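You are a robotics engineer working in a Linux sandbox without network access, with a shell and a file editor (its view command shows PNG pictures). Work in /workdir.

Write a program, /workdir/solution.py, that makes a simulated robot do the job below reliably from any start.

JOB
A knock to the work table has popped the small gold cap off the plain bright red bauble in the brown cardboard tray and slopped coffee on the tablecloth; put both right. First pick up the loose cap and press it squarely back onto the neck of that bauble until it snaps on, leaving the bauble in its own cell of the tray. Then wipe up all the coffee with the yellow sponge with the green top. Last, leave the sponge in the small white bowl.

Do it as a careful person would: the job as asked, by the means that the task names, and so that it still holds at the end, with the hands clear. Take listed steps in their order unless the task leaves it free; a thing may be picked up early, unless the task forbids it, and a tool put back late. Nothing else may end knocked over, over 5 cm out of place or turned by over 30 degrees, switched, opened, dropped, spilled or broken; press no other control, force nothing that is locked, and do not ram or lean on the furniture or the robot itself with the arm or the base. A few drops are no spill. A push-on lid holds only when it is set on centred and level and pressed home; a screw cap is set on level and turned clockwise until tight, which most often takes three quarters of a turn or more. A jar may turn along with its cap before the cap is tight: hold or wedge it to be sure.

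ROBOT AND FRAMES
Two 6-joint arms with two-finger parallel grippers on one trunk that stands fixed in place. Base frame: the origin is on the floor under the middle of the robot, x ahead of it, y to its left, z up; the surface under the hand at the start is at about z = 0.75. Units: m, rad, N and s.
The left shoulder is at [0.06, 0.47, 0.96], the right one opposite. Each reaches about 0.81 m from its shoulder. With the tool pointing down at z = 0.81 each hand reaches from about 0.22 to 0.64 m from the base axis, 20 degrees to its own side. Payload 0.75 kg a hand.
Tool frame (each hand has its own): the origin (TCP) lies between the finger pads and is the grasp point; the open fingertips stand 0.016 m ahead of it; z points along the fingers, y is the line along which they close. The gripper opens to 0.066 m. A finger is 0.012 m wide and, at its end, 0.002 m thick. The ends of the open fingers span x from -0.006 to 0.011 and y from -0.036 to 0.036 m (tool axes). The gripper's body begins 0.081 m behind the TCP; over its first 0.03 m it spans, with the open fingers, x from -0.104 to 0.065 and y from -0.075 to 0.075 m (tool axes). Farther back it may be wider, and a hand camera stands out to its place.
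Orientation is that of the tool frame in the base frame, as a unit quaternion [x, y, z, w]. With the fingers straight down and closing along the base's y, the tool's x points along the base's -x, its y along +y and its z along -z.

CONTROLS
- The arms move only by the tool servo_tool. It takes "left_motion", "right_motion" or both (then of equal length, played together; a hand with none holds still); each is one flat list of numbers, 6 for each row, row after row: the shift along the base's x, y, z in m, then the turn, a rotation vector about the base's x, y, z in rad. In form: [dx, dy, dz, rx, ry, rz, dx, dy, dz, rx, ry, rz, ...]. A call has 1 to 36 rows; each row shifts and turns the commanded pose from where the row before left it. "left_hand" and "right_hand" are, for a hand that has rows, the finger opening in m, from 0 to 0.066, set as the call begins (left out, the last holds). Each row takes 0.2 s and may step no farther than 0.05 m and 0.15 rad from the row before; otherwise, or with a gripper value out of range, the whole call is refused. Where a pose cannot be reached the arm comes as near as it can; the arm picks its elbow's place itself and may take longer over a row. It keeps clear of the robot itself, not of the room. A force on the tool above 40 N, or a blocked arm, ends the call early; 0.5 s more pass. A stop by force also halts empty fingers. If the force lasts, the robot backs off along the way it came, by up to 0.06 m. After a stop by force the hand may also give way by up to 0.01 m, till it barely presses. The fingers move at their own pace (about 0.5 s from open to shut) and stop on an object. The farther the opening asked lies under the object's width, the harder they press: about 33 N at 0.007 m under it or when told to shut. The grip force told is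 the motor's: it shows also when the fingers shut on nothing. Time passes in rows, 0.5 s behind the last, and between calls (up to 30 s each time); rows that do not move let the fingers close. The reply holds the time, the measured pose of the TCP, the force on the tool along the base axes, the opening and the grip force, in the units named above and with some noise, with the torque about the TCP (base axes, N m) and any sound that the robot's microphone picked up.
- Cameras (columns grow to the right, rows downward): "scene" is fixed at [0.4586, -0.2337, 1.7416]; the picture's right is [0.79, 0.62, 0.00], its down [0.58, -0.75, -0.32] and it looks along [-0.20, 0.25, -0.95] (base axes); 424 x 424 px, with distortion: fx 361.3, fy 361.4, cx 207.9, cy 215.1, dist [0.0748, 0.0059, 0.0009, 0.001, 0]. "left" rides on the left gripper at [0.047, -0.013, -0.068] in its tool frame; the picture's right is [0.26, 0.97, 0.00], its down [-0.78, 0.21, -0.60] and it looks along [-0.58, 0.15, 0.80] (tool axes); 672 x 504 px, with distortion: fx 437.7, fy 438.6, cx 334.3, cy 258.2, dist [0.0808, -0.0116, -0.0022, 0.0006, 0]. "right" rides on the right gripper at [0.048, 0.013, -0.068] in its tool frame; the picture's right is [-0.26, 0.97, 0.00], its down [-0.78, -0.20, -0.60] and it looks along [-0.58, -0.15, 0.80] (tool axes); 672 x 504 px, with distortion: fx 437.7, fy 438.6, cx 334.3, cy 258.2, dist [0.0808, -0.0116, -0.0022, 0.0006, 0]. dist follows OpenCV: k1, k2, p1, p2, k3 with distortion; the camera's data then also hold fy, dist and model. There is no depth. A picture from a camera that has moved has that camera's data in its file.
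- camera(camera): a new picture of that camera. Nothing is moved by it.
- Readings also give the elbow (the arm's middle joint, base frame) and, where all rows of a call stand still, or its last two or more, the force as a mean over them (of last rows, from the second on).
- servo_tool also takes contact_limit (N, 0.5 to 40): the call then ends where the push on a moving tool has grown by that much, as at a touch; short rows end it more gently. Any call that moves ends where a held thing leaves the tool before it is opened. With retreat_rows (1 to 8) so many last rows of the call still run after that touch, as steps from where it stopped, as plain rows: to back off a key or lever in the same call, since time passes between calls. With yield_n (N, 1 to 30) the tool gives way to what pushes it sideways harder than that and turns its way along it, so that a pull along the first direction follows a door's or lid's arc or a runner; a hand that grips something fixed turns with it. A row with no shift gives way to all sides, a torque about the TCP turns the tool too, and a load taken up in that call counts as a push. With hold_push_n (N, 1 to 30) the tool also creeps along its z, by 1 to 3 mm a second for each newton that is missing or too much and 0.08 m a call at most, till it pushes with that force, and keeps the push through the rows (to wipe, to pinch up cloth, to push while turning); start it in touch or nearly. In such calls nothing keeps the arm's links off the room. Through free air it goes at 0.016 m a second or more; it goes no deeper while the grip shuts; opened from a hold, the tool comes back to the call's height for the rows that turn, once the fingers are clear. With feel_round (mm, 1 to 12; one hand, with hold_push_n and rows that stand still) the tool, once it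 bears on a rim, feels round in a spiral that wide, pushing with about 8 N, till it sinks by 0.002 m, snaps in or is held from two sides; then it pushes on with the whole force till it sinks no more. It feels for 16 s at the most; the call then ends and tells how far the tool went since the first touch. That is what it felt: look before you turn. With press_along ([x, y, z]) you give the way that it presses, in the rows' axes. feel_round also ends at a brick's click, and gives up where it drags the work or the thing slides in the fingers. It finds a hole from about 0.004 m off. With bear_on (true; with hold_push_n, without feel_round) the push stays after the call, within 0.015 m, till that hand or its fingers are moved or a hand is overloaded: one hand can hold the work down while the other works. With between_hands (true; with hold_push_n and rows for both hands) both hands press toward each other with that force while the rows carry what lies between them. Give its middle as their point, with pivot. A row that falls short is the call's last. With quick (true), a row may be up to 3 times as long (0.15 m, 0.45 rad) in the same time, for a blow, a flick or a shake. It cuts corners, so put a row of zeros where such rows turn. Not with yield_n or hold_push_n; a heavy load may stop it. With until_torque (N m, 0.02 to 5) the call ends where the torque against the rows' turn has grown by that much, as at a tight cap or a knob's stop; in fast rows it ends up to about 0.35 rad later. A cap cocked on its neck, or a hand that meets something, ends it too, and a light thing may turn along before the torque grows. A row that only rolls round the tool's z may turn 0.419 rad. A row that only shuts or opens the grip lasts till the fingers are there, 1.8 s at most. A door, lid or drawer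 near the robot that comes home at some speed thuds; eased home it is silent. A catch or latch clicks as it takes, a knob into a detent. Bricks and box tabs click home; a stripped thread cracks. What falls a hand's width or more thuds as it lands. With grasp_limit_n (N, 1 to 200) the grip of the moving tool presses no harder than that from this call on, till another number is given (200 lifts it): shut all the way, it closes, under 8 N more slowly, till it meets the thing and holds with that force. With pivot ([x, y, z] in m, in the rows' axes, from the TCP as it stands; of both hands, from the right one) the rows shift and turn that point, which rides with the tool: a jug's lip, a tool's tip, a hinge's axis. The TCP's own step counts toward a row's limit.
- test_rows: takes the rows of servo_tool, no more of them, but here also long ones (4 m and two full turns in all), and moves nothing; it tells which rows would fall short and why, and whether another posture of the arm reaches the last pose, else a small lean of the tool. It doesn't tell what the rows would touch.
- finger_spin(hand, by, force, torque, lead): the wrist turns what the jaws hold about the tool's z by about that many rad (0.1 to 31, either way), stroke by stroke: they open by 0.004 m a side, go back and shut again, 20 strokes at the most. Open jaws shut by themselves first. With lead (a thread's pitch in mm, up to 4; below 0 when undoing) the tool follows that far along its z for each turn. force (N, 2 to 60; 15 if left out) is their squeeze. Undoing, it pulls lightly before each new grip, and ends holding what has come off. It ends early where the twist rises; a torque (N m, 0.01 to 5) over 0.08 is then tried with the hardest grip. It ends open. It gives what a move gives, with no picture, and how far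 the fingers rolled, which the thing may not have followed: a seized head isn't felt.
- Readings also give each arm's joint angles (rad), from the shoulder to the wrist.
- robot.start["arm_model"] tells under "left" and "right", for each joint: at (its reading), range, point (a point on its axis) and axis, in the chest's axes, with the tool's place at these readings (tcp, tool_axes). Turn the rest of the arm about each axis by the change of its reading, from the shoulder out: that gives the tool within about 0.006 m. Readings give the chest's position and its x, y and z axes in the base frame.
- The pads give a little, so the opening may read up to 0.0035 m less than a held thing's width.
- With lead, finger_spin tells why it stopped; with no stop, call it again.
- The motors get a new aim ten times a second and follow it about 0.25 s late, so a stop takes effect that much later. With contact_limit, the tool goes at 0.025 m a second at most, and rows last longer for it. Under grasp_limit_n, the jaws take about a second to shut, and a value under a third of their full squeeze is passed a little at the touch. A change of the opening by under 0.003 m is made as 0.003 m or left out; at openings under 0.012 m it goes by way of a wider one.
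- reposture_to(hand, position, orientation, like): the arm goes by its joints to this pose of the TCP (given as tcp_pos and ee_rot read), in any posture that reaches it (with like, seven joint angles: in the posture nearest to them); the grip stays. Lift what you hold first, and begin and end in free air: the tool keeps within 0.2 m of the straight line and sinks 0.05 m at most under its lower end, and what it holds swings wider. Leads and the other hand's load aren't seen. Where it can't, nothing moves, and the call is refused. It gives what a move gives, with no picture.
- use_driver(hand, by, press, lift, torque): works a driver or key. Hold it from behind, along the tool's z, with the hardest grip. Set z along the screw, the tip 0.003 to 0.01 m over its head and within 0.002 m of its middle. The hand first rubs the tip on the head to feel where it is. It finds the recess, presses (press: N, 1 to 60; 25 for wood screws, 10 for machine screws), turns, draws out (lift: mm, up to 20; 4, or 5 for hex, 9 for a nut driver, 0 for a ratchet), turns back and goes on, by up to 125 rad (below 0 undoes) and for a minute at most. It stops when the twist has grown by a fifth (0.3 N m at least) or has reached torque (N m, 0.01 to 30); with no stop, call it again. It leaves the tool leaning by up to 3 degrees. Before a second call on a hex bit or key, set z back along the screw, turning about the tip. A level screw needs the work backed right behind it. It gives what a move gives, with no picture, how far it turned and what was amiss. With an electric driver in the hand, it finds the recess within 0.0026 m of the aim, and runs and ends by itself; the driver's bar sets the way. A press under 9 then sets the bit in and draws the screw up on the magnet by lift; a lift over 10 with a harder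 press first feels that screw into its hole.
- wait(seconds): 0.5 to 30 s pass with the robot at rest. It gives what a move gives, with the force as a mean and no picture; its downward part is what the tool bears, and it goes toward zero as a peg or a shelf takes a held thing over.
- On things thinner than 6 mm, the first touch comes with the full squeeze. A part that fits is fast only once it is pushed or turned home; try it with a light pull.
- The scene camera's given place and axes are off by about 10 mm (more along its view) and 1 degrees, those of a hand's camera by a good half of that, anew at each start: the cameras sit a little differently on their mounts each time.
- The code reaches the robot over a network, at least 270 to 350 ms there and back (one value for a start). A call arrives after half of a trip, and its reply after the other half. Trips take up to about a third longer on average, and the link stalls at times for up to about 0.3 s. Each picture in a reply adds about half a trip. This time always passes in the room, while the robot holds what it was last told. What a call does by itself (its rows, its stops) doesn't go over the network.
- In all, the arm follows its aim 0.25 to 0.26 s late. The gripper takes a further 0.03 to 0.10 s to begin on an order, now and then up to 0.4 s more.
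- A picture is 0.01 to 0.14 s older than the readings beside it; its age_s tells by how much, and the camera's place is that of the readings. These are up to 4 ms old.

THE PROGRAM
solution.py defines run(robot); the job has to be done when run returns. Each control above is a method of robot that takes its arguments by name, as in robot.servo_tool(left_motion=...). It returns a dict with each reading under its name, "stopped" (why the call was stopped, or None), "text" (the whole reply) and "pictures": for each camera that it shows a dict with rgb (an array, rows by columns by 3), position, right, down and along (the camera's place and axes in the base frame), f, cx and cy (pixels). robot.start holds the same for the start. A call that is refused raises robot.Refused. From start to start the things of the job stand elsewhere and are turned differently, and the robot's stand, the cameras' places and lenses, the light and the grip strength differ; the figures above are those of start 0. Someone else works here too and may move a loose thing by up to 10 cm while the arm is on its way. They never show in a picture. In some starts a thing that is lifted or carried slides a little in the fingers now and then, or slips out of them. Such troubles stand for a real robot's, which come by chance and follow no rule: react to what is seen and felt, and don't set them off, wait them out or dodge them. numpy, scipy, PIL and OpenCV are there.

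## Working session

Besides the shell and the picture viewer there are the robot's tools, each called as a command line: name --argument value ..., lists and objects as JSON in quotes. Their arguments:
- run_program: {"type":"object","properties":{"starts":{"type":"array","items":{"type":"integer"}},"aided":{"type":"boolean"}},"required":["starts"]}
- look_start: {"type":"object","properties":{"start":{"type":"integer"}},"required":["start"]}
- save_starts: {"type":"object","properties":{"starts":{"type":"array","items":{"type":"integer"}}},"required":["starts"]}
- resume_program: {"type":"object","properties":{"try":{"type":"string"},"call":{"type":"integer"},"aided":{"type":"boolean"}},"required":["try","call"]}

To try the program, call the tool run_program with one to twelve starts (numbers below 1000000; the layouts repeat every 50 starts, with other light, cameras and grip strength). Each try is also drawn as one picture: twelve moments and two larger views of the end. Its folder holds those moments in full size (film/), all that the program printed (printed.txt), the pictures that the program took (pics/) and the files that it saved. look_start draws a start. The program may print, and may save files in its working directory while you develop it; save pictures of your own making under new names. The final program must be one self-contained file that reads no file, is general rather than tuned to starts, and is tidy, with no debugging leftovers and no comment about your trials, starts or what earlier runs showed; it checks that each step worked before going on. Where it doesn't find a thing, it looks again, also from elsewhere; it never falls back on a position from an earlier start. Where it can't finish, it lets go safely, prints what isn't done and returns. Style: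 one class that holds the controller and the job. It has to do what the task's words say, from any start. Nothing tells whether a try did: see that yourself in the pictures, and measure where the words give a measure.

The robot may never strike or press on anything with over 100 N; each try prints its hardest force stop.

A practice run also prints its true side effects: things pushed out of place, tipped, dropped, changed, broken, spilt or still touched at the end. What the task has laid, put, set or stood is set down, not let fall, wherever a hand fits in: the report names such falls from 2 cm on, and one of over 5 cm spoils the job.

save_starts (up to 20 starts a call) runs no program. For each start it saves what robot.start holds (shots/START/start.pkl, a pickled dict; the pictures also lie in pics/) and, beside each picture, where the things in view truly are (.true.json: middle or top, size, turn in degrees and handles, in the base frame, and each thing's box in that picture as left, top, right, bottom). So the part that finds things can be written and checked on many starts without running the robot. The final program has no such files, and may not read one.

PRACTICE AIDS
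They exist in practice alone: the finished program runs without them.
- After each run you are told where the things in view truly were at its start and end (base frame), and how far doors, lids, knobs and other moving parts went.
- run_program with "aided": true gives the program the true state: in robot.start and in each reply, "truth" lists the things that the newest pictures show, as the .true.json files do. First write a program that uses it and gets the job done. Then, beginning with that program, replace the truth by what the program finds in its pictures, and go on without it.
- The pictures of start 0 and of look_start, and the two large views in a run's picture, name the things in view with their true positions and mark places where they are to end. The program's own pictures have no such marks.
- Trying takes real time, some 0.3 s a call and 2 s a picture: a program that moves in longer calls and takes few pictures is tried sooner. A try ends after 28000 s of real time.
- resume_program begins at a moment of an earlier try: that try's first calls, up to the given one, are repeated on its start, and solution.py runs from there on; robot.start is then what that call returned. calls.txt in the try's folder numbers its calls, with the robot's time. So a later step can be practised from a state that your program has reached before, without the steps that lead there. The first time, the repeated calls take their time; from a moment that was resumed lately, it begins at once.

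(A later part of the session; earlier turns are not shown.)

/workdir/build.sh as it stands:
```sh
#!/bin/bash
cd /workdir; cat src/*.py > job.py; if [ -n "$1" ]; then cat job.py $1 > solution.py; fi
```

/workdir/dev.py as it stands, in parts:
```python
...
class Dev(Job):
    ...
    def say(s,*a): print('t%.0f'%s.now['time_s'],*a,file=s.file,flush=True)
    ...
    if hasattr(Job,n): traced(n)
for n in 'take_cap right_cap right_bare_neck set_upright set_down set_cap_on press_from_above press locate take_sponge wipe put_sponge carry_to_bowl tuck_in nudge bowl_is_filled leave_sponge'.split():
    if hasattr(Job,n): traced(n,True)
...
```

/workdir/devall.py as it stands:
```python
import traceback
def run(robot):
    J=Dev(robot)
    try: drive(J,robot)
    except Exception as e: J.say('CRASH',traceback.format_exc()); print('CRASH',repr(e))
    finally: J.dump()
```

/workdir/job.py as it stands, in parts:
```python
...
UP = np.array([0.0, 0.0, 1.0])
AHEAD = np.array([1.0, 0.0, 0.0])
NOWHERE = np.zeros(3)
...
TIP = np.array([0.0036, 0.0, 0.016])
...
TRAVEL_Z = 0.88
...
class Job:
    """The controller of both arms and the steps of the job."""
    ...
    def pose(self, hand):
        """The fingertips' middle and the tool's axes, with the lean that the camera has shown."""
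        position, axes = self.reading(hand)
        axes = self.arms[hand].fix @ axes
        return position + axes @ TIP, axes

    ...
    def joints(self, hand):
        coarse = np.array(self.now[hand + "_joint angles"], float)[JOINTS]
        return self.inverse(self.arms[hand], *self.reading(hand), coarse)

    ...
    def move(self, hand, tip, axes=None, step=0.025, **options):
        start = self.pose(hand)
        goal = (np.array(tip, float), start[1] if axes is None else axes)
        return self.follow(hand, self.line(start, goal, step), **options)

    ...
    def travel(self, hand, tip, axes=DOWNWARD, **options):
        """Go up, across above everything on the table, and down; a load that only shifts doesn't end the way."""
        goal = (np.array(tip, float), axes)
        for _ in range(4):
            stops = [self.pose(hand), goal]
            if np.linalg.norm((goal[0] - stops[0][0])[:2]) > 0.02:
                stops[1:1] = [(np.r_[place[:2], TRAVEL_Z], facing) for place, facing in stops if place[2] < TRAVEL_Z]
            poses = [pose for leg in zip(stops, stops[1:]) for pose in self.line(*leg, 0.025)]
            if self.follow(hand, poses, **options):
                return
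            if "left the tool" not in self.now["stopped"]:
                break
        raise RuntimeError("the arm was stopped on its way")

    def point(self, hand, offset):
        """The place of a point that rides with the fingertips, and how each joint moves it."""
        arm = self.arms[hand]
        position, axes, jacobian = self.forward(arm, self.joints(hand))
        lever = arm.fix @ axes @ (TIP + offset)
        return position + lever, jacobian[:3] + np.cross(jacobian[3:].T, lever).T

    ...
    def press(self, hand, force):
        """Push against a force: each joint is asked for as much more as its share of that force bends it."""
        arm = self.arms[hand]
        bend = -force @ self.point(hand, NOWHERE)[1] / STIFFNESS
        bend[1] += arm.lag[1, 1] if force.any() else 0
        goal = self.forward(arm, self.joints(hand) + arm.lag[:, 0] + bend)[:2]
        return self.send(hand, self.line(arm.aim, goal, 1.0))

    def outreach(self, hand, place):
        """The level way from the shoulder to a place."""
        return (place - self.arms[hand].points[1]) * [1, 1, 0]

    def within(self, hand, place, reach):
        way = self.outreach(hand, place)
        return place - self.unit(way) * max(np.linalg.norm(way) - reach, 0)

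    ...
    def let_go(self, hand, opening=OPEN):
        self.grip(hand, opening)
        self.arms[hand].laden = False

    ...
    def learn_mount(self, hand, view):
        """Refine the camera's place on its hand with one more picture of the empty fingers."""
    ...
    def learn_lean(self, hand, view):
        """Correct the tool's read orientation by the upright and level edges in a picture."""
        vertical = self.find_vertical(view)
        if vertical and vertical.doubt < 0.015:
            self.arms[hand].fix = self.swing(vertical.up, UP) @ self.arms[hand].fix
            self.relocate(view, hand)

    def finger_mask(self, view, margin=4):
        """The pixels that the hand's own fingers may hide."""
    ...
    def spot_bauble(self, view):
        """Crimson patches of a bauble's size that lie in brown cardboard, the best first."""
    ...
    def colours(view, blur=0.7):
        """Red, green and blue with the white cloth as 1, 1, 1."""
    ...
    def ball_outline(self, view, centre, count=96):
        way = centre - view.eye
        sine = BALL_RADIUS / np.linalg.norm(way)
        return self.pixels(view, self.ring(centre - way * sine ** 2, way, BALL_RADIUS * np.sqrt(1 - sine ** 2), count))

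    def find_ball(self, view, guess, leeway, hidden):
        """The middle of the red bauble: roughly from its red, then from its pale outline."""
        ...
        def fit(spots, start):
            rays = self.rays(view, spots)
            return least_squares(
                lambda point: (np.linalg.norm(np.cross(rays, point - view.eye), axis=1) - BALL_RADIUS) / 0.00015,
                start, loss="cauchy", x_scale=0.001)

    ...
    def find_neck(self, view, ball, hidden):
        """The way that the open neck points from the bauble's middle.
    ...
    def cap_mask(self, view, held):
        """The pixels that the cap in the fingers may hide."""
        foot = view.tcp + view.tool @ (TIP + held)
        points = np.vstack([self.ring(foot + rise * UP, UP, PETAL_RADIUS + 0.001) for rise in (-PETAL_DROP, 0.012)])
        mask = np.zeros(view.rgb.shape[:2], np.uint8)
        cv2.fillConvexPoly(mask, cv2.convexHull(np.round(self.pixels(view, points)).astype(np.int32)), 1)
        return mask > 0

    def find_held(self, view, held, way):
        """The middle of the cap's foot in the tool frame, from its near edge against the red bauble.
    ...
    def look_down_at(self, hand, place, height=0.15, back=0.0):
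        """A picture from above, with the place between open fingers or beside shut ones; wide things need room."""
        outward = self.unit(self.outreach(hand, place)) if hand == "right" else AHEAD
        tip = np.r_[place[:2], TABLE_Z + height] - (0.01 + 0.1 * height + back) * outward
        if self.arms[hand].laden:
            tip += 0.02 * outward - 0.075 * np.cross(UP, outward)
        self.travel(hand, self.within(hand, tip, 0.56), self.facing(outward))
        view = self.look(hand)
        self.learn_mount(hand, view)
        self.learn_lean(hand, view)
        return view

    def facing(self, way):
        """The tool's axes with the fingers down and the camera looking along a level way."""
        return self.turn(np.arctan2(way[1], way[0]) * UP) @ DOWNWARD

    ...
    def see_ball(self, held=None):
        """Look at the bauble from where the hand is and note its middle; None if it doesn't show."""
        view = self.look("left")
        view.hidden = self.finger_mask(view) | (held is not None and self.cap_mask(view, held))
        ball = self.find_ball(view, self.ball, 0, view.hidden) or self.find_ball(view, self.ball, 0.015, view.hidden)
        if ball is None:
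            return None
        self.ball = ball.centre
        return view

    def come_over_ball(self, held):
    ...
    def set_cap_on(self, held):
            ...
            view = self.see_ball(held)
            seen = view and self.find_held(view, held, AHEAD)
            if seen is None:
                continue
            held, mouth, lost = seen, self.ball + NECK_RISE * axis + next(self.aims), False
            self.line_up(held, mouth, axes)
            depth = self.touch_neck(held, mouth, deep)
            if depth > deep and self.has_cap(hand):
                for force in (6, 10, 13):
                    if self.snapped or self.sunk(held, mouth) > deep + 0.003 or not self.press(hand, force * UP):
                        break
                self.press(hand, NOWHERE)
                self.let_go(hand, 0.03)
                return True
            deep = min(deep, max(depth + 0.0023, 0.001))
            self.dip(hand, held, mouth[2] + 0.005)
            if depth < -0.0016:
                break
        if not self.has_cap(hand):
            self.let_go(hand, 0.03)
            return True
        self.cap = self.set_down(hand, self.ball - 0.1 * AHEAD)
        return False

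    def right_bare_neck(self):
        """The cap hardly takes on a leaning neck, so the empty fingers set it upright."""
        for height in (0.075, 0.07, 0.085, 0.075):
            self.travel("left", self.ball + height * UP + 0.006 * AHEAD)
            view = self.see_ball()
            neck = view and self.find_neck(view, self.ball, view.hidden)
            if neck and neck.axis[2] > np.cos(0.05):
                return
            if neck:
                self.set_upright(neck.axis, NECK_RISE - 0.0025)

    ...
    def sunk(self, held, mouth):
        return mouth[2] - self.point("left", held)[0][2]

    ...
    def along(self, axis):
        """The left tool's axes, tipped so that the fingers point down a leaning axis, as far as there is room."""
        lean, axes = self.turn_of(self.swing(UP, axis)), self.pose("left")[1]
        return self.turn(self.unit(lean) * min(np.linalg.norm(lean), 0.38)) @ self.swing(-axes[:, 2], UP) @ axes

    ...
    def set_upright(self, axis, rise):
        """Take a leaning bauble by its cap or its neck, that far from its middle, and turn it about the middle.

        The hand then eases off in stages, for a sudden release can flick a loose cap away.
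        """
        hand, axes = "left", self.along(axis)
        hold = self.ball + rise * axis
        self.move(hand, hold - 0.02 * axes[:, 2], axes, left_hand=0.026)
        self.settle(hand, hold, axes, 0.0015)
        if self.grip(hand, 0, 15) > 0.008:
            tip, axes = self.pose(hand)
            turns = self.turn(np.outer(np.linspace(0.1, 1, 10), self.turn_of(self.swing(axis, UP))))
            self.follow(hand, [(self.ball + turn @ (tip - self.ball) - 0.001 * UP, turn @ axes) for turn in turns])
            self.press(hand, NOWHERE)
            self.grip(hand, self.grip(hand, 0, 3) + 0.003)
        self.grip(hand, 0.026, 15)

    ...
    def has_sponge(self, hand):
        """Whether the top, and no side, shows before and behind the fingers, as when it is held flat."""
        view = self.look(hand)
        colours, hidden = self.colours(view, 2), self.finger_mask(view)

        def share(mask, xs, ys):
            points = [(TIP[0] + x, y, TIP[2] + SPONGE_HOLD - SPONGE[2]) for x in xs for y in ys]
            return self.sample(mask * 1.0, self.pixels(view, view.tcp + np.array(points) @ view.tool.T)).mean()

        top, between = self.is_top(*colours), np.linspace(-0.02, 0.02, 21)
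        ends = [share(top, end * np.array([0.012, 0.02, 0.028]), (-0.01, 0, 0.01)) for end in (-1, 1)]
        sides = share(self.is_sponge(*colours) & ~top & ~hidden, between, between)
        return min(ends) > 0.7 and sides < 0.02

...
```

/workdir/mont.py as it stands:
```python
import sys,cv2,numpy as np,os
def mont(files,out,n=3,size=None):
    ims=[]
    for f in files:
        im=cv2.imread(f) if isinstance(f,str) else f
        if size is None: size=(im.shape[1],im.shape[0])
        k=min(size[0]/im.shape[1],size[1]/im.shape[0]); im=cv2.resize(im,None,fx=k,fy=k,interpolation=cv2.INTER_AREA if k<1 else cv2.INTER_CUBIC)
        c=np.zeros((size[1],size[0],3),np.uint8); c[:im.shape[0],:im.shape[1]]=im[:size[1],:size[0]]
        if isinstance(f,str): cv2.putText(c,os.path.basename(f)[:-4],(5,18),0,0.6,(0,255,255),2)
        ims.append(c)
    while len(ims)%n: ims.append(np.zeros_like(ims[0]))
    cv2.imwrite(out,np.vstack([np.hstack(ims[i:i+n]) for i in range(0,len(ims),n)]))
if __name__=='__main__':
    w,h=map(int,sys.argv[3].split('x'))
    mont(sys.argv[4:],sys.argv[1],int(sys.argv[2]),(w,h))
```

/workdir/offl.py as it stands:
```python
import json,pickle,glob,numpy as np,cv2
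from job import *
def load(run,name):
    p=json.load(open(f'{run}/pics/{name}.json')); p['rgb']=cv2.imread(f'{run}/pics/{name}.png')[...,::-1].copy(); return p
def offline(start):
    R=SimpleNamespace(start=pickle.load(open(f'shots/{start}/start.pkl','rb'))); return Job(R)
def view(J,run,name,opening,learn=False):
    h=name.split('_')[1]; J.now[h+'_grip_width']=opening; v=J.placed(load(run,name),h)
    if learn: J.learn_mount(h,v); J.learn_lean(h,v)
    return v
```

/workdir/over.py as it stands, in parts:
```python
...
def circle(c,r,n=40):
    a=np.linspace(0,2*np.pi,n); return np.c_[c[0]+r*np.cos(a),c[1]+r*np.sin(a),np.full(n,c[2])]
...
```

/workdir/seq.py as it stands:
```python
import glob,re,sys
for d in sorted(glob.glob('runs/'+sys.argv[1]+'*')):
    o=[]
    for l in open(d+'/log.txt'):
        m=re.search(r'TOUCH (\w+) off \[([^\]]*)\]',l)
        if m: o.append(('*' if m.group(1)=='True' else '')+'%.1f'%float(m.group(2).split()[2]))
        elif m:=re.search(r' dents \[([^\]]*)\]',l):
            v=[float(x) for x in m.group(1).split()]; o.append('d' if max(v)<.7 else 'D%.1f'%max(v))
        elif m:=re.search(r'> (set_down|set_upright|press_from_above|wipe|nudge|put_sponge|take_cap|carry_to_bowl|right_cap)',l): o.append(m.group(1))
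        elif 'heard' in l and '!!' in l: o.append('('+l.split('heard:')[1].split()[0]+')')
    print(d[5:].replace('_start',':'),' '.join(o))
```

resume_program --try "099_start397" --call 58 --aided true

```text
start 397: the program ran to its end; ended at 127 s after 2 calls; force stops 0; side effects: plain bauble/cap is still touched; sponge was laid on the spill, not wiped over it; picture: runs/108_start397/film.png
truly, at the start (base frame, m): plain bauble middle [0.374, 0.328, 0.786], turned -90.0 degrees; sponge middle [0.384, -0.337, 0.766]; weighing bowl middle [0.393, -0.198, 0.774], turned 140.0 degrees; bauble cap middle [0.374, 0.184, 0.823], turned -90.0 degrees; bauble cap middle [0.374, 0.112, 0.823], turned -90.0 degrees; bauble cap middle [0.374, 0.256, 0.823], turned -90.0 degrees; bauble cap middle [0.446, 0.184, 0.823], turned -90.0 degrees; plain bauble middle [0.374, 0.184, 0.786], turned -90.0 degrees; plain bauble middle [0.374, 0.112, 0.786], turned -90.0 degrees; bauble cap middle [0.446, 0.256, 0.823], turned -90.0 degrees; plain bauble middle [0.374, 0.256, 0.786], turned -90.0 degrees; plain bauble middle [0.446, 0.184, 0.786], turned -90.0 degrees; bauble cap middle [0.29, 0.07, 0.759], turned -90.0 degrees; plain bauble middle [0.446, 0.256, 0.786], turned -90.0 degrees; bauble tray middle [0.41, 0.22, 0.764], turned -90.0 degrees; bauble cap middle [0.446, 0.328, 0.823], turned -90.0 degrees
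truly, at the end (base frame, m): plain bauble middle [0.374, 0.328, 0.786], turned -90.0 degrees; sponge middle [0.384, -0.337, 0.766]; weighing bowl middle [0.393, -0.198, 0.774], turned 140.0 degrees; bauble cap middle [0.375, 0.327, 0.834], turned -90.0 degrees; bauble cap middle [0.446, 0.328, 0.823], turned -90.0 degrees; bauble cap middle [0.374, 0.256, 0.823], turned -90.0 degrees; plain bauble middle [0.446, 0.328, 0.786], turned -90.0 degrees; plain bauble middle [0.374, 0.256, 0.786], turned -90.0 degrees; bauble cap middle [0.446, 0.256, 0.823], turned -90.0 degrees; plain bauble middle [0.446, 0.256, 0.786], turned -90.0 degrees; bauble tray middle [0.41, 0.22, 0.764], turned -90.0 degrees; bauble cap middle [0.374, 0.184, 0.823], turned -90.0 degrees; plain bauble middle [0.374, 0.184, 0.786], turned -90.0 degrees; bauble cap middle [0.446, 0.184, 0.823], turned -90.0 degrees; plain bauble middle [0.446, 0.184, 0.786], turned -90.0 degrees; clear acrylic blank middle [0.545, 0.285, 0.751], turned -90.0 degrees
t 125.9 [-0.004, 1.0, -0.003, -0.002] [0.421, 0.218, 0.0, 2.072, 0.007, 0.852, 0.424] tcp [0.3777, 0.3268, 0.8424] F [0.1, -0.8, -0.8] w 0.0148 []
left [('uble', [0.374, 0.328, 0.786], 1, -90.0), (' cap', [0.375, 0.327, 0.834], 2, -90.0)]
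scene [('uble', [0.374, 0.328, 0.786], 1, -90.0), (' cap', [0.375, 0.327, 0.834], 2, -90.0)]
```

resume_program --try "099_start397" --call 63 --aided true

```text
start 397: the program ran to its end; ended at 135 s after 2 calls; force stops 0; side effects: plain bauble tipped; plain bauble/cap tipped; plain bauble was pushed out of place; sponge was laid on the spill, not wiped over it; picture: runs/109_start397/film.png
truly, at the start (base frame, m): plain bauble middle [0.374, 0.328, 0.786], turned -90.0 degrees; sponge middle [0.384, -0.337, 0.766]; weighing bowl middle [0.393, -0.198, 0.774], turned 140.0 degrees; bauble cap middle [0.374, 0.184, 0.823], turned -90.0 degrees; bauble cap middle [0.374, 0.112, 0.823], turned -90.0 degrees; bauble cap middle [0.374, 0.256, 0.823], turned -90.0 degrees; bauble cap middle [0.446, 0.184, 0.823], turned -90.0 degrees; plain bauble middle [0.374, 0.184, 0.786], turned -90.0 degrees; plain bauble middle [0.374, 0.112, 0.786], turned -90.0 degrees; bauble cap middle [0.446, 0.256, 0.823], turned -90.0 degrees; plain bauble middle [0.374, 0.256, 0.786], turned -90.0 degrees; plain bauble middle [0.446, 0.184, 0.786], turned -90.0 degrees; bauble cap middle [0.29, 0.07, 0.759], turned -90.0 degrees; plain bauble middle [0.446, 0.256, 0.786], turned -90.0 degrees; bauble tray middle [0.41, 0.22, 0.764], turned -90.0 degrees; bauble cap middle [0.446, 0.328, 0.823], turned -90.0 degrees
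truly, at the end (base frame, m): plain bauble middle [0.368, 0.327, 0.786], turned -97.0 degrees; sponge middle [0.384, -0.337, 0.766]; weighing bowl middle [0.393, -0.198, 0.774], turned 140.0 degrees; bauble cap middle [0.345, 0.324, 0.816], turned -88.0 degrees; bauble cap middle [0.446, 0.328, 0.823], turned -90.0 degrees; bauble cap middle [0.374, 0.256, 0.823], turned -90.0 degrees; plain bauble middle [0.446, 0.328, 0.786], turned -90.0 degrees; plain bauble middle [0.374, 0.256, 0.786], turned -90.0 degrees; bauble cap middle [0.446, 0.256, 0.823], turned -90.0 degrees; plain bauble middle [0.446, 0.256, 0.786], turned -90.0 degrees; bauble tray middle [0.41, 0.22, 0.764], turned -90.0 degrees; bauble cap middle [0.374, 0.184, 0.823], turned -90.0 degrees; plain bauble middle [0.374, 0.184, 0.786], turned -90.0 degrees; bauble cap middle [0.446, 0.184, 0.823], turned -90.0 degrees; plain bauble middle [0.446, 0.184, 0.786], turned -90.0 degrees; clear acrylic blank middle [0.545, 0.285, 0.751], turned -90.0 degrees
t 133.6 [-0.004, 1.0, 0.002, -0.012] [0.419, 0.255, 0.0, 2.07, 0.009, 0.843, 0.422] tcp [0.3763, 0.3276, 0.8306] F [-1.8, 0.9, -1.4] w 0.0296 []
left [('uble', [0.368, 0.327, 0.786], 38, -97.0), (' cap', [0.345, 0.324, 0.816], 38, -88.0)]
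scene [('uble', [0.368, 0.327, 0.786], 38, -97.0), (' cap', [0.345, 0.324, 0.816], 38, -88.0)]
```

```bash
cd /workdir; sed -n 13,75p src/30_close.py; grep -n "def cap_mask" -A16 src/*.py | cut -d- -f3-
```

```text
    def ball_outline(self, view, centre, count=96):
        way = centre - view.eye
        sine = BALL_RADIUS / np.linalg.norm(way)
        return self.pixels(view, self.ring(centre - way * sine ** 2, way, BALL_RADIUS * np.sqrt(1 - sine ** 2), count))

    def find_ball(self, view, guess, leeway, hidden):
        """The middle of the red bauble: roughly from its red, then from its pale outline."""
        red, green, blue = self.colours(view, 0.8)
        redness = (red - green) / (red + green + 0.06)
        centre = guess
        if leeway:
            blobs = self.blobs((redness > 0.25) & (blue > 0.6 * green) & ~hidden, 400, 7)
            ways = [self.unit(self.rays(view, blob[::7]).mean(0)) for blob in blobs]
            centres = [view.eye + np.linalg.norm(guess - view.eye) * way for way in ways]
            centre = next((place for place in centres if np.linalg.norm(place - guess) < leeway + 0.02), None)
            if centre is None:
                return None
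        free = 1.0 - cv2.dilate(hidden.astype(np.uint8), np.ones((7, 7), np.uint8))

        def visible(spots):
            return (self.sample(free, spots) == 1) & self.in_picture(view, spots, 4)

        def fit(spots, start):
            rays = self.rays(view, spots)
            return least_squares(
                lambda point: (np.linalg.norm(np.cross(rays, point - view.eye), axis=1) - BALL_RADIUS) / 0.00015,
                start, loss="cauchy", x_scale=0.001)

        shade = -np.log((red + green) / 2 + 0.08)
        tint = gaussian_filter(np.clip(redness, 0.1, 0.35), 1.5)
        for step, count, gap in ((3.0, 60, 3.5), (1.0, 120, 1.5))[0 if leeway else 1:]:
            outline = self.ball_outline(view, centre, count)
            normals = self.outward(outline)
            shifts = step * (np.indices((19, 19, 11)).reshape(3, -1).T - [9, 9, 5])
            spots = outline + normals * (shifts[:, :2] @ normals.T + shifts[:, 2:])[..., None]
            rise = self.sample(shade, spots + gap * normals) - self.sample(shade, spots - gap * normals)
            inner = spots - 0.12 * (outline - outline.mean(0))
            fading = self.sample(tint, inner) - self.sample(tint, spots + gap * normals)
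            spots = spots[((np.clip(rise, -0.1, 0.25) + 0.6 * fading) * visible(spots)).sum(1).argmax()]
            centre = fit(spots, centre).x
        for reach in (2.0, 1.5):
            outline = self.ball_outline(view, centre, 180)
            spots, steep = self.seek_edges(shade, outline, self.outward(outline), reach)
            keep = visible(spots) & (steep > 0.025)
            if keep.sum() < 40:
                return None
            result = fit(spots[keep], centre)
            centre = result.x
        share = np.sum(np.abs(result.fun) < 2) / len(outline)
        return SimpleNamespace(centre=centre, share=share) if share > 0.25 else None

    def find_neck(self, view, ball, hidden):
        """The way that the open neck points from the bauble's middle.

        Its far rim shows dark against the bauble's pale sheen, its near rim red against the black bore.
        """
        red, green, blue = self.colours(view, 0.7)
        free = 1.0 - cv2.dilate(hidden.astype(np.uint8), np.ones((5, 5), np.uint8))
        toward = np.arctan2(*(view.eye - ball)[1::-1])
        arcs = []
        for image, radius, middle, span, floor in (((green + blue) / 2, NECK_RADIUS, toward + np.pi, 1.65, 0.05),
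                                                   (red, BORE_RADIUS, toward, 1.2, 0.15)):
            angle = middle + np.linspace(-span, span, 36)
src/32_held.py:1:    def cap_mask(self, view, held):
        """The pixels that the cap in the fingers may hide."""
        foot = view.tcp + view.tool @ (TIP + held)
        points = np.vstack([self.ring(foot + rise * UP, UP, PETAL_RADIUS + 0.001) for rise in (-PETAL_DROP, 0.012)])
        mask = np.zeros(view.rgb.shape[:2], np.uint8)
        cv2.fillConvexPoly(mask, cv2.convexHull(np.round(self.pixels(view, points)).astype(np.int32)), 1)
        return mask > 0

    def find_held(self, view, held, way):
        """The middle of the cap's foot in the tool frame, from its near edge against the red bauble.

        One picture can't tell a shift along the line of sight, so the cap is sought along one way.
        """
        red, green, _ = self.colours(view, 0.6)
        redness = np.clip((red - green) / (red + green + 0.04), 0.15, 0.5)
        free = 1.0 - self.finger_mask(view, 2)
        angle = np.linspace(-1.0, 1.0, 60)
```

```bash
cd /workdir; ls runs/101_start397/pics | grep png | tr '\n' ' '; cat > t_slid.py <<'E'
from offl import *
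from mont import mont
np.set_printoptions(precision=1,suppress=True,linewidth=200)
J=offline(397); run='runs/099_start397'; A=J.arms['left']
v=view(J,run,'006_left',.066,True); J.ball=J.spot_bauble(v)[0].centre; A.mount_views.clear()
view(J,run,'012_left',.066,True); view(J,run,'016_left',.066,True)
v=view(J,run,'018_left',.066); J.learn_lean('left',v); fix=A.fix
J.ball=J.find_ball(v,J.ball,.02,J.finger_mask(v)).centre; print('ball',J.ball*1e3)
A.mount_views.clear(); view(J,run,'025_left',.066,True); v=view(J,run,'027_left',.04); J.learn_mount('left',v); A.fix=fix
held=np.array([0,0,.001]); ims=[]
import glob
for r,n in [(run,x+'_left') for x in '045 048 058 061 071 073'.split()]+[(f'runs/{k}_start397',sorted(glob.glob(f'runs/{k}_start397/pics/*_left.png'))[-1].split('/')[-1][:-4]) for k in ('108','100','101')]:
    v=view(J,r,n,.0148); hid=J.finger_mask(v)|J.cap_mask(v,held)
    a,b=J.find_ball(v,J.ball,0,hid),J.find_ball(v,J.ball,.015,hid)
    foot=v.tcp+v.tool@(TIP+held)
    print(r[5:8],n,[(x.centre*1e3,round(x.share,2)) if x else None for x in (a,b)],'foot',foot*1e3)
    if r==run:
        J.ball=(a or b).centre
        if n in('048_left','061_left','073_left'): h=J.find_held(v,held,AHEAD); print('  held',h*1e3); held=h
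        else: k=J.find_neck(v,J.ball,hid); print('  neck',k and k.axis*57.3)
    im=v.rgb[...,::-1].copy()
    for x,c in((a,(0,255,255)),(b,(0,255,0))):
        if x:
            for p in J.ball_outline(v,x.centre,60): cv2.circle(im,tuple(int(q) for q in p),1,c,-1)
    ims.append(im[:330,190:530])
mont(ims[-4:],'tmp/a.png',4,(340,330))
E
python3 t_slid.py
```

```text
084_left.png 085_scene.png ball [371.2 327.5 785.5]
099 045_left [(array([371.7, 327.8, 785.2]), np.float64(0.48)), (array([371.7, 327.8, 785.2]), np.float64(0.48))] foot [374.9 328.1 857.6]
  neck [ 0.9 -0.2 57.3]
099 048_left [(array([372.5, 328.1, 784.7]), np.float64(0.54)), (array([374. , 327.6, 778.8]), np.float64(0.38))] foot [372.6 326.9 824.7]
  held [-0.5  0.   1. ]
099 058_left [(array([371.7, 328.1, 785.1]), np.float64(0.46)), (array([371.7, 328.1, 785.1]), np.float64(0.47))] foot [379.1 327.3 861.4]
  neck [ 1.1 -0.2 57.3]
099 061_left [(array([372.6, 327.9, 784.5]), np.float64(0.59)), (array([374.3, 327.1, 778.1]), np.float64(0.36))] foot [371.9 327.8 824.7]
  held [-0.5  0.   1. ]
099 071_left [(array([371.8, 327.7, 785.2]), np.float64(0.47)), (array([371.8, 327.7, 785.2]), np.float64(0.47))] foot [377.8 327.5 859.9]
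  neck [ 1.4 -0.3 57.3]
099 073_left [(array([372.4, 327.8, 784.7]), np.float64(0.55)), (array([372.4, 327.8, 784.7]), np.float64(0.54))] foot [373.1 326.2 825.4]
  held [-0.5  0.   1. ]
108 079_left [(array([372.6, 327.6, 784.8]), np.float64(0.53)), (array([372.6, 327.6, 784.8]), np.float64(0.53))] foot [374.3 326.6 825.7]
100 080_left [None, None] foot [370.8 328.3 815. ]
101 084_left [None, None] foot [371.5 327.9 813.9]
```

View /workdir/tmp/a.png

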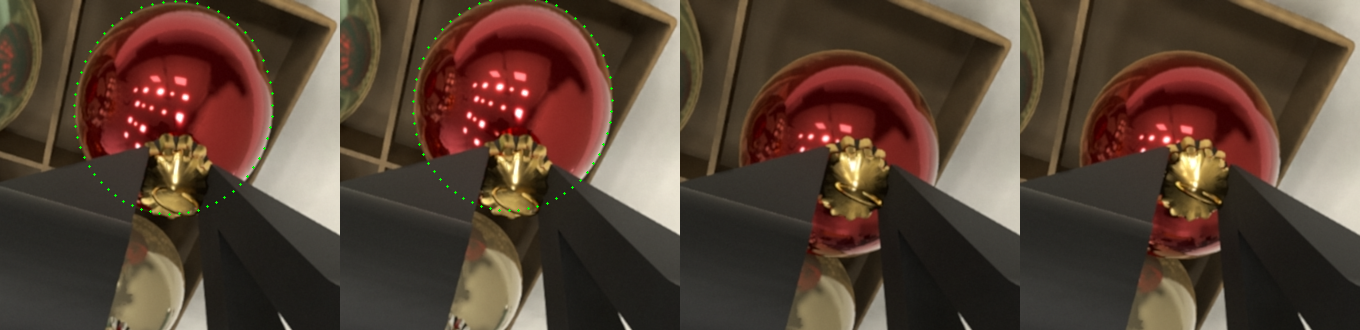

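```bash
cd /workdir; python3 - <<'E'
import re
def sub(f,a,b):
    s=open(f).read(); assert s.count(a)==1,(f,a,s.count(a)); open(f,'w').write(s.replace(a,b))
sub('src/30_close.py','''        if leeway:
            blobs = self.blobs((redness > 0.25)''','''        if leeway > 0.01:
            blobs = self.blobs((redness > 0.25)''')
E
./build.sh; sed -i 's/J.find_ball(v,J.ball,.015,hid)/J.find_ball(v,J.ball,.008,hid)/' t_slid.py; python3 t_slid.py | grep -v "^  "
```

```text
ball [371.2 327.5 785.5]
099 045_left [(array([371.7, 327.8, 785.2]), np.float64(0.48)), (array([371.7, 327.8, 785.2]), np.float64(0.48))] foot [374.9 328.1 857.6]
099 048_left [(array([372.5, 328.1, 784.7]), np.float64(0.54)), (array([372.5, 328.1, 784.7]), np.float64(0.56))] foot [372.6 326.9 824.7]
099 058_left [(array([371.7, 328.1, 785.1]), np.float64(0.46)), (array([371.7, 328.1, 785.1]), np.float64(0.47))] foot [379.1 327.3 861.4]
099 061_left [(array([372.6, 327.9, 784.5]), np.float64(0.59)), (array([372.6, 327.9, 784.5]), np.float64(0.59))] foot [371.9 327.8 824.7]
099 071_left [(array([371.8, 327.7, 785.2]), np.float64(0.47)), (array([371.8, 327.7, 785.2]), np.float64(0.47))] foot [377.8 327.5 859.9]
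099 073_left [(array([372.4, 327.8, 784.7]), np.float64(0.55)), (array([372.4, 327.8, 784.7]), np.float64(0.55))] foot [373.1 326.2 825.4]
108 079_left [(array([372.6, 327.6, 784.8]), np.float64(0.53)), (array([372.6, 327.6, 784.8]), np.float64(0.54))] foot [374.3 326.6 825.7]
100 080_left [None, (array([379.7, 328.5, 784.1]), np.float64(0.59))] foot [370.8 328.3 815. ]
101 084_left [None, (array([380.5, 328.3, 783.7]), np.float64(0.59))] foot [371.5 327.9 813.9]
```

```bash
cd /workdir; python3 - <<'E'
def sub(f,a,b):
    s=open(f).read(); assert s.count(a)==1,(f,a,s.count(a)); open(f,'w').write(s.replace(a,b))
sub('src/40_cap.py','''        ball = self.find_ball(view, self.ball, 0, view.hidden) or self.find_ball(view, self.ball, 0.015, view.hidden)
        if ball is None:
            return None
        self.ball = ball.centre
        return view
''','''        fits = [fit for leeway in (0, 0.008, 0.015) if (fit := self.find_ball(view, self.ball, leeway, view.hidden))]
        if not fits:
            return None
        self.ball = max(fits, key=lambda fit: fit.share).centre
        return view
''')
sub('src/40_cap.py','''                for force in (6, 10, 13):
                    if self.snapped or self.sunk(held, mouth) > deep + 0.003 or not self.press(hand, force * UP):
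                        break
                self.press(hand, NOWHERE)
                self.let_go(hand, 0.03)
                return True
''','''                self.push_home(held, mouth - (deep + 0.003) * UP, axes)
                return True
''')
sub('src/40_cap.py','''    def right_bare_neck(self):
''','''    def push_home(self, held, limit, axes):
        """Press the cap that has sunk onto the neck, no deeper than a limit, and let go.

        A bauble that has slid from under the cap leans and would roll over when freed, so it is first drawn upright.
        """
        hand = "left"
        for _ in range(4):
            for force in (6, 10, 13):
                if self.snapped or self.sunk(held, limit) > 0 or not self.press(hand, force * UP):
                    break
            self.press(hand, NOWHERE)
            slid = (self.ball - self.point(hand, held)[0]) * [1, 1, 0] if self.see_ball(held) else NOWHERE
            if np.linalg.norm(slid) < 0.004:
                break
            self.move(hand, self.pose(hand)[0] + slid + 0.001 * UP, axes, 0.003, learn=False)
        self.let_go(hand, 0.03)

    def right_bare_neck(self):
''')
sub('src/40_cap.py','''        The hand then eases off in stages, for a sudden release can flick a loose cap away.
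        """
        hand, axes = "left", self.along(axis)
        hold = self.ball + rise * axis
''','''        The fingers close across a lean that is too steep to follow, lest they lever a loose cap off.
        They ease off in stages, for a sudden release can flick it away.
        """
        hand = "left"
        if axis[2] < np.cos(0.4):
            self.move(hand, self.ball + 0.08 * UP, self.facing(axis * np.sign(axis @ self.outreach(hand, self.ball))))
        hold, axes = self.ball + rise * axis, self.along(axis)
''')
sub('src/38_seek.py','''self.within(hand, tip, 0.56)''','''self.within(hand, tip, 0.62 - 0.4 * height)''')
sub('src/15_arm.py','''        """Go up, across above everything on the table, and down; a load that only shifts doesn't end the way."""
''','''        """Go up, across above everything on the table, and down.

        A load that only shifts doesn't end the way, nor a stop up high with a straight elbow, where friction reads big.
        """
''')
sub('src/15_arm.py','''            if "left the tool" not in self.now["stopped"]:
                break
''','''            stretched = self.joints(hand)[2] < 0.8 and self.pose(hand)[0][2] > TRAVEL_Z
            if not stretched and "left the tool" not in self.now["stopped"]:
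                break
''')
sub('src/50_sponge.py','''        top, between = self.is_top(*colours), np.linspace(-0.02, 0.02, 21)
''','''        sheen = self.is_top(0.88 * colours[0], *colours[1:])
        top, between = self.is_top(*colours) | sheen, np.linspace(-0.02, 0.02, 21)
''')
E
./build.sh; awk 'length>120' job.py
cat > t_best.py <<'E'
import glob,time
from offl import *
np.set_printoptions(precision=1,suppress=True,linewidth=200)
J=offline(397); n=0; T=0
for d in sorted(glob.glob('runs/098_*')+glob.glob('runs/076_*')):
    V=pickle.load(open(d+'/views.pkl','rb')); ball=None
    for i,(c,t,v) in enumerate(V):
        if c!='left': continue
        if ball is None:
            p=J.spot_bauble(v)
            if p: ball=p[0].centre
            continue
        tip=v.tcp+v.tool@TIP
        if np.linalg.norm((tip-ball)[:2])>.03 or tip[2]-ball[2]>.1: continue
        hid=J.finger_mask(v)|(v.opening<.018 and J.cap_mask(v,np.array([0,0,.001])))
        t0=time.time(); f=[J.find_ball(v,ball,l,hid) for l in (0,.008,.015)]; T+=time.time()-t0; n+=1
        old=f[0] or f[2]; g=[x for x in f if x]; new=max(g,key=lambda x:x.share) if g else None
        if (old is None)!=(new is None) or old and np.linalg.norm(old.centre-new.centre)>.0002: print(d[5:],i,[x and (x.centre*1e3,round(float(x.share),2)) for x in f])
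        if new: ball=new.centre
print(n,T/n)
E
python3 t_best.py
```

```text
076_start320 3 [(array([323.6, 278.1, 784.3]), 0.42), (array([323.5, 278.1, 784.5]), 0.42), (array([323.5, 278.1, 784.5]), 0.42)]Traceback (most recent call last):
  File "/workdir/t_best.py", line 6, in <module>
    V=pickle.load(open(d+'/views.pkl','rb')); ball=None
                  ~~~~^^^^^^^^^^^^^^^^^^^^^
FileNotFoundError: [Errno 2] No such file or directory: 'runs/076_start355/views.pkl'
```

```bash
cd /workdir; ls runs/*/views.pkl | wc -l; df -h /workdir | tail -1; sed -i "s#^for d in sorted(.*#for d in [f[:-10] for f in sorted(glob.glob('runs/0[6-9]*/views.pkl'))][-30:]:#" t_best.py; timeout 500 python3 t_best.py
```

```text
168
/dev/vda        252G  6.7G   75G   9% /
076_start320 3 [(array([323.6, 278.1, 784.3]), 0.42), (array([323.5, 278.1, 784.5]), 0.42), (array([323.5, 278.1, 784.5]), 0.42)]
076_start356 2 [(array([373.6, 329.9, 791.6]), 0.28), (array([376. , 332.4, 784.2]), 0.62), (array([376.1, 332.4, 784.2]), 0.63)]
076_start363 3 [(array([374.7, 231.4, 799.1]), 0.26), (array([379.3, 235.3, 784.3]), 0.48), (array([379.3, 235.3, 784.3]), 0.47)]
088_start320 3 [(array([321.7, 276.3, 791.6]), 0.28), (array([323.5, 278.3, 784.6]), 0.44), (array([323.5, 278.3, 784.6]), 0.43)]
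095_start386 8 [(array([328.4, 278.4, 780.9]), 0.3), (array([325.7, 279.9, 785.8]), 0.54), (array([325.7, 279.9, 785.8]), 0.54)]
095_start386 10 [(array([329.8, 277.9, 776.8]), 0.38), (array([331. , 279.9, 787.3]), 0.57), (array([331. , 279.9, 787.3]), 0.58)]
095_start386 12 [(array([329.4, 277.8, 786.3]), 0.27), (array([327.1, 279.2, 785.7]), 0.63), (array([327.1, 279.2, 785.7]), 0.62)]
096_start386 8 [(array([328.3, 277.6, 784.5]), 0.29), (array([325.6, 279.8, 786.1]), 0.51), (array([325.6, 279.8, 786.1]), 0.52)]
097_start386 2 [(array([327.5, 274.1, 795.4]), 0.28), (array([324.3, 274.5, 801.5]), 0.6), (array([324.3, 274.5, 801.5]), 0.62)]
098_start386 13 [(array([325.6, 274. , 772.3]), 0.36), (array([327.6, 275.4, 787.3]), 0.68), (array([327.6, 275.4, 787.3]), 0.69)]
211 0.5367711889800302
```

```bash
cd /workdir; cat devx_cap.py; python3 - <<'E'
s=open('/workdir/devbase.py').read()
s=s.replace("'take_cap right_cap right_bare_neck","'push_home take_cap right_cap right_bare_neck")
if 'def _see' not in s:
    s+='''def _see(s,held=None):
    v=Job.see_ball(s,held); s.say('see_ball',v is not None,s.ball*1e3,'' if held is None else 'off %s'%((s.ball-s.point('left',held)[0])*1e3)); return v
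Dev.see_ball=_see
'''
open('/workdir/devbase.py','w').write(s)
E
cat devbase.py devall.py devx_cap.py > dev.py; ./build.sh dev.py
```

```text
def drive(J,robot):
    J.cap_bauble(); print('snapped',J.snapped)
```

run_program --starts '[397,386,371]' --aided true

```text
start 397: the program ran to its end; ended at 151 s after 71 calls; force stops 0; side effects: sponge was laid on the spill, not wiped over it; picture: runs/110_start397/film.png
truly, at the start (base frame, m): plain bauble middle [0.374, 0.328, 0.786], turned -90.0 degrees; sponge middle [0.384, -0.337, 0.766]; weighing bowl middle [0.393, -0.198, 0.774], turned 140.0 degrees; bauble cap middle [0.374, 0.184, 0.823], turned -90.0 degrees; bauble cap middle [0.374, 0.112, 0.823], turned -90.0 degrees; bauble cap middle [0.374, 0.256, 0.823], turned -90.0 degrees; bauble cap middle [0.446, 0.184, 0.823], turned -90.0 degrees; plain bauble middle [0.374, 0.184, 0.786], turned -90.0 degrees; plain bauble middle [0.374, 0.112, 0.786], turned -90.0 degrees; bauble cap middle [0.446, 0.256, 0.823], turned -90.0 degrees; plain bauble middle [0.374, 0.256, 0.786], turned -90.0 degrees; plain bauble middle [0.446, 0.184, 0.786], turned -90.0 degrees; bauble cap middle [0.29, 0.07, 0.759], turned -90.0 degrees; plain bauble middle [0.446, 0.256, 0.786], turned -90.0 degrees; bauble tray middle [0.41, 0.22, 0.764], turned -90.0 degrees; bauble cap middle [0.446, 0.328, 0.823], turned -90.0 degrees
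truly, at the end (base frame, m): plain bauble middle [0.375, 0.328, 0.786], turned -91.0 degrees; sponge middle [0.384, -0.337, 0.766]; weighing bowl middle [0.393, -0.198, 0.774], turned 140.0 degrees; bauble cap middle [0.375, 0.328, 0.823], turned -92.0 degrees; bauble cap middle [0.446, 0.328, 0.823], turned -90.0 degrees; bauble cap middle [0.374, 0.256, 0.823], turned -90.0 degrees; bauble cap middle [0.446, 0.256, 0.823], turned -90.0 degrees; plain bauble middle [0.446, 0.328, 0.786], turned -90.0 degrees; plain bauble middle [0.374, 0.256, 0.786], turned -90.0 degrees; plain bauble middle [0.446, 0.256, 0.786], turned -90.0 degrees; bauble cap middle [0.374, 0.184, 0.823], turned -90.0 degrees; bauble tray middle [0.41, 0.22, 0.764], turned -90.0 degrees; bauble cap middle [0.446, 0.184, 0.823], turned -90.0 degrees; plain bauble middle [0.374, 0.184, 0.786], turned -90.0 degrees; plain bauble middle [0.446, 0.184, 0.786], turned -90.0 degrees; clear acrylic blank middle [0.545, 0.285, 0.751], turned -90.0 degrees
truly, parts that move: kitchen scale tare button slides from 0 (shut) to 2 (open) mm: -0 at the start, -0 to -0 on the way, -0 at the end; engraver switch slides from 0 (shut) to 14 (open) mm: 0 at the start, 0 to 0 on the way, 0 at the end; heat press switch slides from 0 (shut) to 14 (open) mm: 0 at the start, 0 to 0 on the way, 0 at the end; turntable switch slides from 0 (shut) to 14 (open) mm: 0 at the start, 0 to 0 on the way, 0 at the end
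snapped True

start 386: the program ran to its end; ended at 100 s after 46 calls; force stops 0; side effects: sponge was laid on the spill, not wiped over it; picture: runs/110_start386/film.png
truly, at the start (base frame, m): plain bauble middle [0.324, 0.278, 0.786], turned -90.0 degrees; sponge middle [0.254, -0.352, 0.766]; weighing bowl middle [0.393, -0.268, 0.774], turned -142.0 degrees; bauble cap middle [0.324, 0.134, 0.823], turned -90.0 degrees; bauble cap middle [0.324, 0.206, 0.823], turned -90.0 degrees; bauble cap middle [0.396, 0.134, 0.823], turned -90.0 degrees; bauble cap middle [0.324, 0.062, 0.823], turned -90.0 degrees; bauble cap middle [0.396, 0.206, 0.823], turned -90.0 degrees; plain bauble middle [0.324, 0.134, 0.786], turned -90.0 degrees; plain bauble middle [0.324, 0.206, 0.786], turned -90.0 degrees; plain bauble middle [0.396, 0.134, 0.786], turned -90.0 degrees; plain bauble middle [0.324, 0.062, 0.786], turned -90.0 degrees; bauble cap middle [0.396, 0.278, 0.823], turned -90.0 degrees; plain bauble middle [0.396, 0.206, 0.786], turned -90.0 degrees; bauble tray middle [0.36, 0.17, 0.764], turned -90.0 degrees; plain bauble middle [0.396, 0.278, 0.786], turned -90.0 degrees
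truly, at the end (base frame, m): plain bauble middle [0.323, 0.279, 0.786], turned -90.0 degrees; sponge middle [0.254, -0.352, 0.766]; weighing bowl middle [0.393, -0.268, 0.774], turned -142.0 degrees; bauble cap middle [0.323, 0.28, 0.823], turned -90.0 degrees; bauble cap middle [0.396, 0.278, 0.823], turned -90.0 degrees; bauble cap middle [0.324, 0.206, 0.823], turned -90.0 degrees; bauble cap middle [0.396, 0.206, 0.823], turned -90.0 degrees; plain bauble middle [0.396, 0.278, 0.786], turned -90.0 degrees; plain bauble middle [0.324, 0.206, 0.786], turned -90.0 degrees; plain bauble middle [0.396, 0.206, 0.786], turned -90.0 degrees; bauble cap middle [0.324, 0.134, 0.823], turned -90.0 degrees; bauble tray middle [0.36, 0.17, 0.764], turned -90.0 degrees; bauble cap middle [0.396, 0.134, 0.823], turned -90.0 degrees; plain bauble middle [0.324, 0.134, 0.786], turned -90.0 degrees; plain bauble middle [0.396, 0.134, 0.786], turned -90.0 degrees; clear acrylic blank middle [0.495, 0.235, 0.751], turned -90.0 degrees
truly, parts that move: kitchen scale tare button slides from 0 (shut) to 2 (open) mm: -0 at the start, -0 to -0 on the way, -0 at the end; engraver switch slides from 0 (shut) to 14 (open) mm: 0 at the start, 0 to 0 on the way, 0 at the end; cash box lid turns from 0 (shut) to 105 (open) degrees: -0 at the start, -0 to -0 on the way, -0 at the end; heat press lid turns from 0 (shut) to 65 (open) degrees: 65 at the start, 65 to 65 on the way, 65 at the end; turntable switch slides from 0 (shut) to 14 (open) mm: 0 at the start, 0 to 0 on the way, 0 at the end
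snapped True

start 371: the program ran to its end; ended at 119 s after 54 calls; force stops 0; side effects: sponge was laid on the spill, not wiped over it; picture: runs/110_start371/film.png
truly, at the start (base frame, m): plain bauble middle [0.324, 0.278, 0.786], turned -90.0 degrees; sponge middle [0.253, -0.23, 0.766]; weighing bowl middle [0.395, -0.259, 0.774], turned -15.0 degrees; bauble cap middle [0.396, 0.206, 0.823], turned -90.0 degrees; bauble cap middle [0.396, 0.134, 0.823], turned -90.0 degrees; bauble cap middle [0.324, 0.206, 0.823], turned -90.0 degrees; bauble cap middle [0.324, 0.134, 0.823], turned -90.0 degrees; bauble cap middle [0.396, 0.278, 0.823], turned -90.0 degrees; plain bauble middle [0.396, 0.206, 0.786], turned -90.0 degrees; plain bauble middle [0.396, 0.134, 0.786], turned -90.0 degrees; plain bauble middle [0.324, 0.206, 0.786], turned -90.0 degrees; bauble cap middle [0.324, 0.062, 0.823], turned -90.0 degrees; plain bauble middle [0.324, 0.134, 0.786], turned -90.0 degrees; plain bauble middle [0.396, 0.278, 0.786], turned -90.0 degrees; engraver switch middle [0.584, 0.287, 0.95], slid to 0.0 (shut 0.0, open 0.014); bauble tray middle [0.36, 0.17, 0.764], turned -90.0 degrees
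truly, at the end (base frame, m): plain bauble middle [0.324, 0.278, 0.786], turned -90.0 degrees; sponge middle [0.253, -0.23, 0.766]; weighing bowl middle [0.395, -0.259, 0.774], turned -15.0 degrees; bauble cap middle [0.324, 0.277, 0.823], turned -90.0 degrees; bauble cap middle [0.324, 0.206, 0.823], turned -90.0 degrees; bauble cap middle [0.396, 0.278, 0.823], turned -90.0 degrees; plain bauble middle [0.324, 0.206, 0.786], turned -90.0 degrees; bauble cap middle [0.396, 0.206, 0.823], turned -90.0 degrees; plain bauble middle [0.396, 0.278, 0.786], turned -90.0 degrees; plain bauble middle [0.396, 0.206, 0.786], turned -90.0 degrees; bauble cap middle [0.324, 0.134, 0.823], turned -90.0 degrees; bauble tray middle [0.36, 0.17, 0.764], turned -90.0 degrees; plain bauble middle [0.324, 0.134, 0.786], turned -90.0 degrees; bauble cap middle [0.396, 0.134, 0.823], turned -90.0 degrees; plain bauble middle [0.396, 0.134, 0.786], turned -90.0 degrees; clear acrylic blank middle [0.495, 0.235, 0.751], turned -90.0 degrees
truly, parts that move: engraver switch slides from 0 (shut) to 14 (open) mm: 0 at the start, 0 to 0 on the way, 0 at the end; kitchen scale tare button slides from 0 (shut) to 2 (open) mm: -0 at the start, -0 to -0 on the way, -0 at the end; heat press switch slides from 0 (shut) to 14 (open) mm: 0 at the start, 0 to 0 on the way, 0 at the end; cash box lid turns from 0 (shut) to 105 (open) degrees: -0 at the start, -0 to -0 on the way, -0 at the end; turntable switch slides from 0 (shut) to 14 (open) mm: 0 at the start, 0 to 0 on the way, 0 at the end
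snapped True
```

```bash
cd /workdir; python3 seq.py 110; for s in 397 386 371; do echo == $s; grep -E -A14 "> push_home" runs/110_start$s/log.txt | grep -E "see_ball|look|press|\!\!" | cut -c1-190 | head -9; done
```

```text
110:371 take_cap *-2.7 (snap)
110:386 take_cap *-2.8 (snap)
110:397 take_cap -0.3 -0.0 *-2.8 (snap)
== 397
t132 > press (left [   0.    0. 6000.])
t133 press True
t133 > press (left [    0.     0. 10000.])
t134 press True
t134 > press (left [    0.     0. 13000.])
t136 !! heard: snap
t136 press True
t136 > press (left [0. 0. 0.])
t137 press True
== 386
t83 > press (left [   0.    0. 6000.])
t84 press True
t84 > press (left [    0.     0. 10000.])
t85 !! heard: snap
t85 press True
t85 > press (left [0. 0. 0.])
t86 press True
t86   look 12 left [('plain ba', [0.323, 0.279, 0.786], 2, -90.0), ('sponge', [0.254, -0.352, 0.766], None, None), ('bauble c', [0.323, 0.28, 0.823], 0, -90.0)]
t86 see_ball True [322.6 274.8 785.7] off [  2.1  -0.9 -30.8]
== 371
t101 > press (left [   0.    0. 6000.])
t102 press True
t102 > press (left [    0.     0. 10000.])
t103 !! heard: snap
t103 press True
t103 > press (left [0. 0. 0.])
t104 press True
t104   look 12 left [('plain ba', [0.324, 0.278, 0.786], 1, -90.0), ('sponge', [0.253, -0.23, 0.766], None, None), ('bauble c', [0.324, 0.277, 0.823], 3, -90.0)]
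t104 see_ball True [323.1 274.8 783.7] off [  0.7   0.3 -30.7]grep: warning: stray \ before !
grep: warning: stray \ before !
grep: warning: stray \ before !
grep: warning: stray \ before !
grep: warning: stray \ before !
grep: warning: stray \ before !
```

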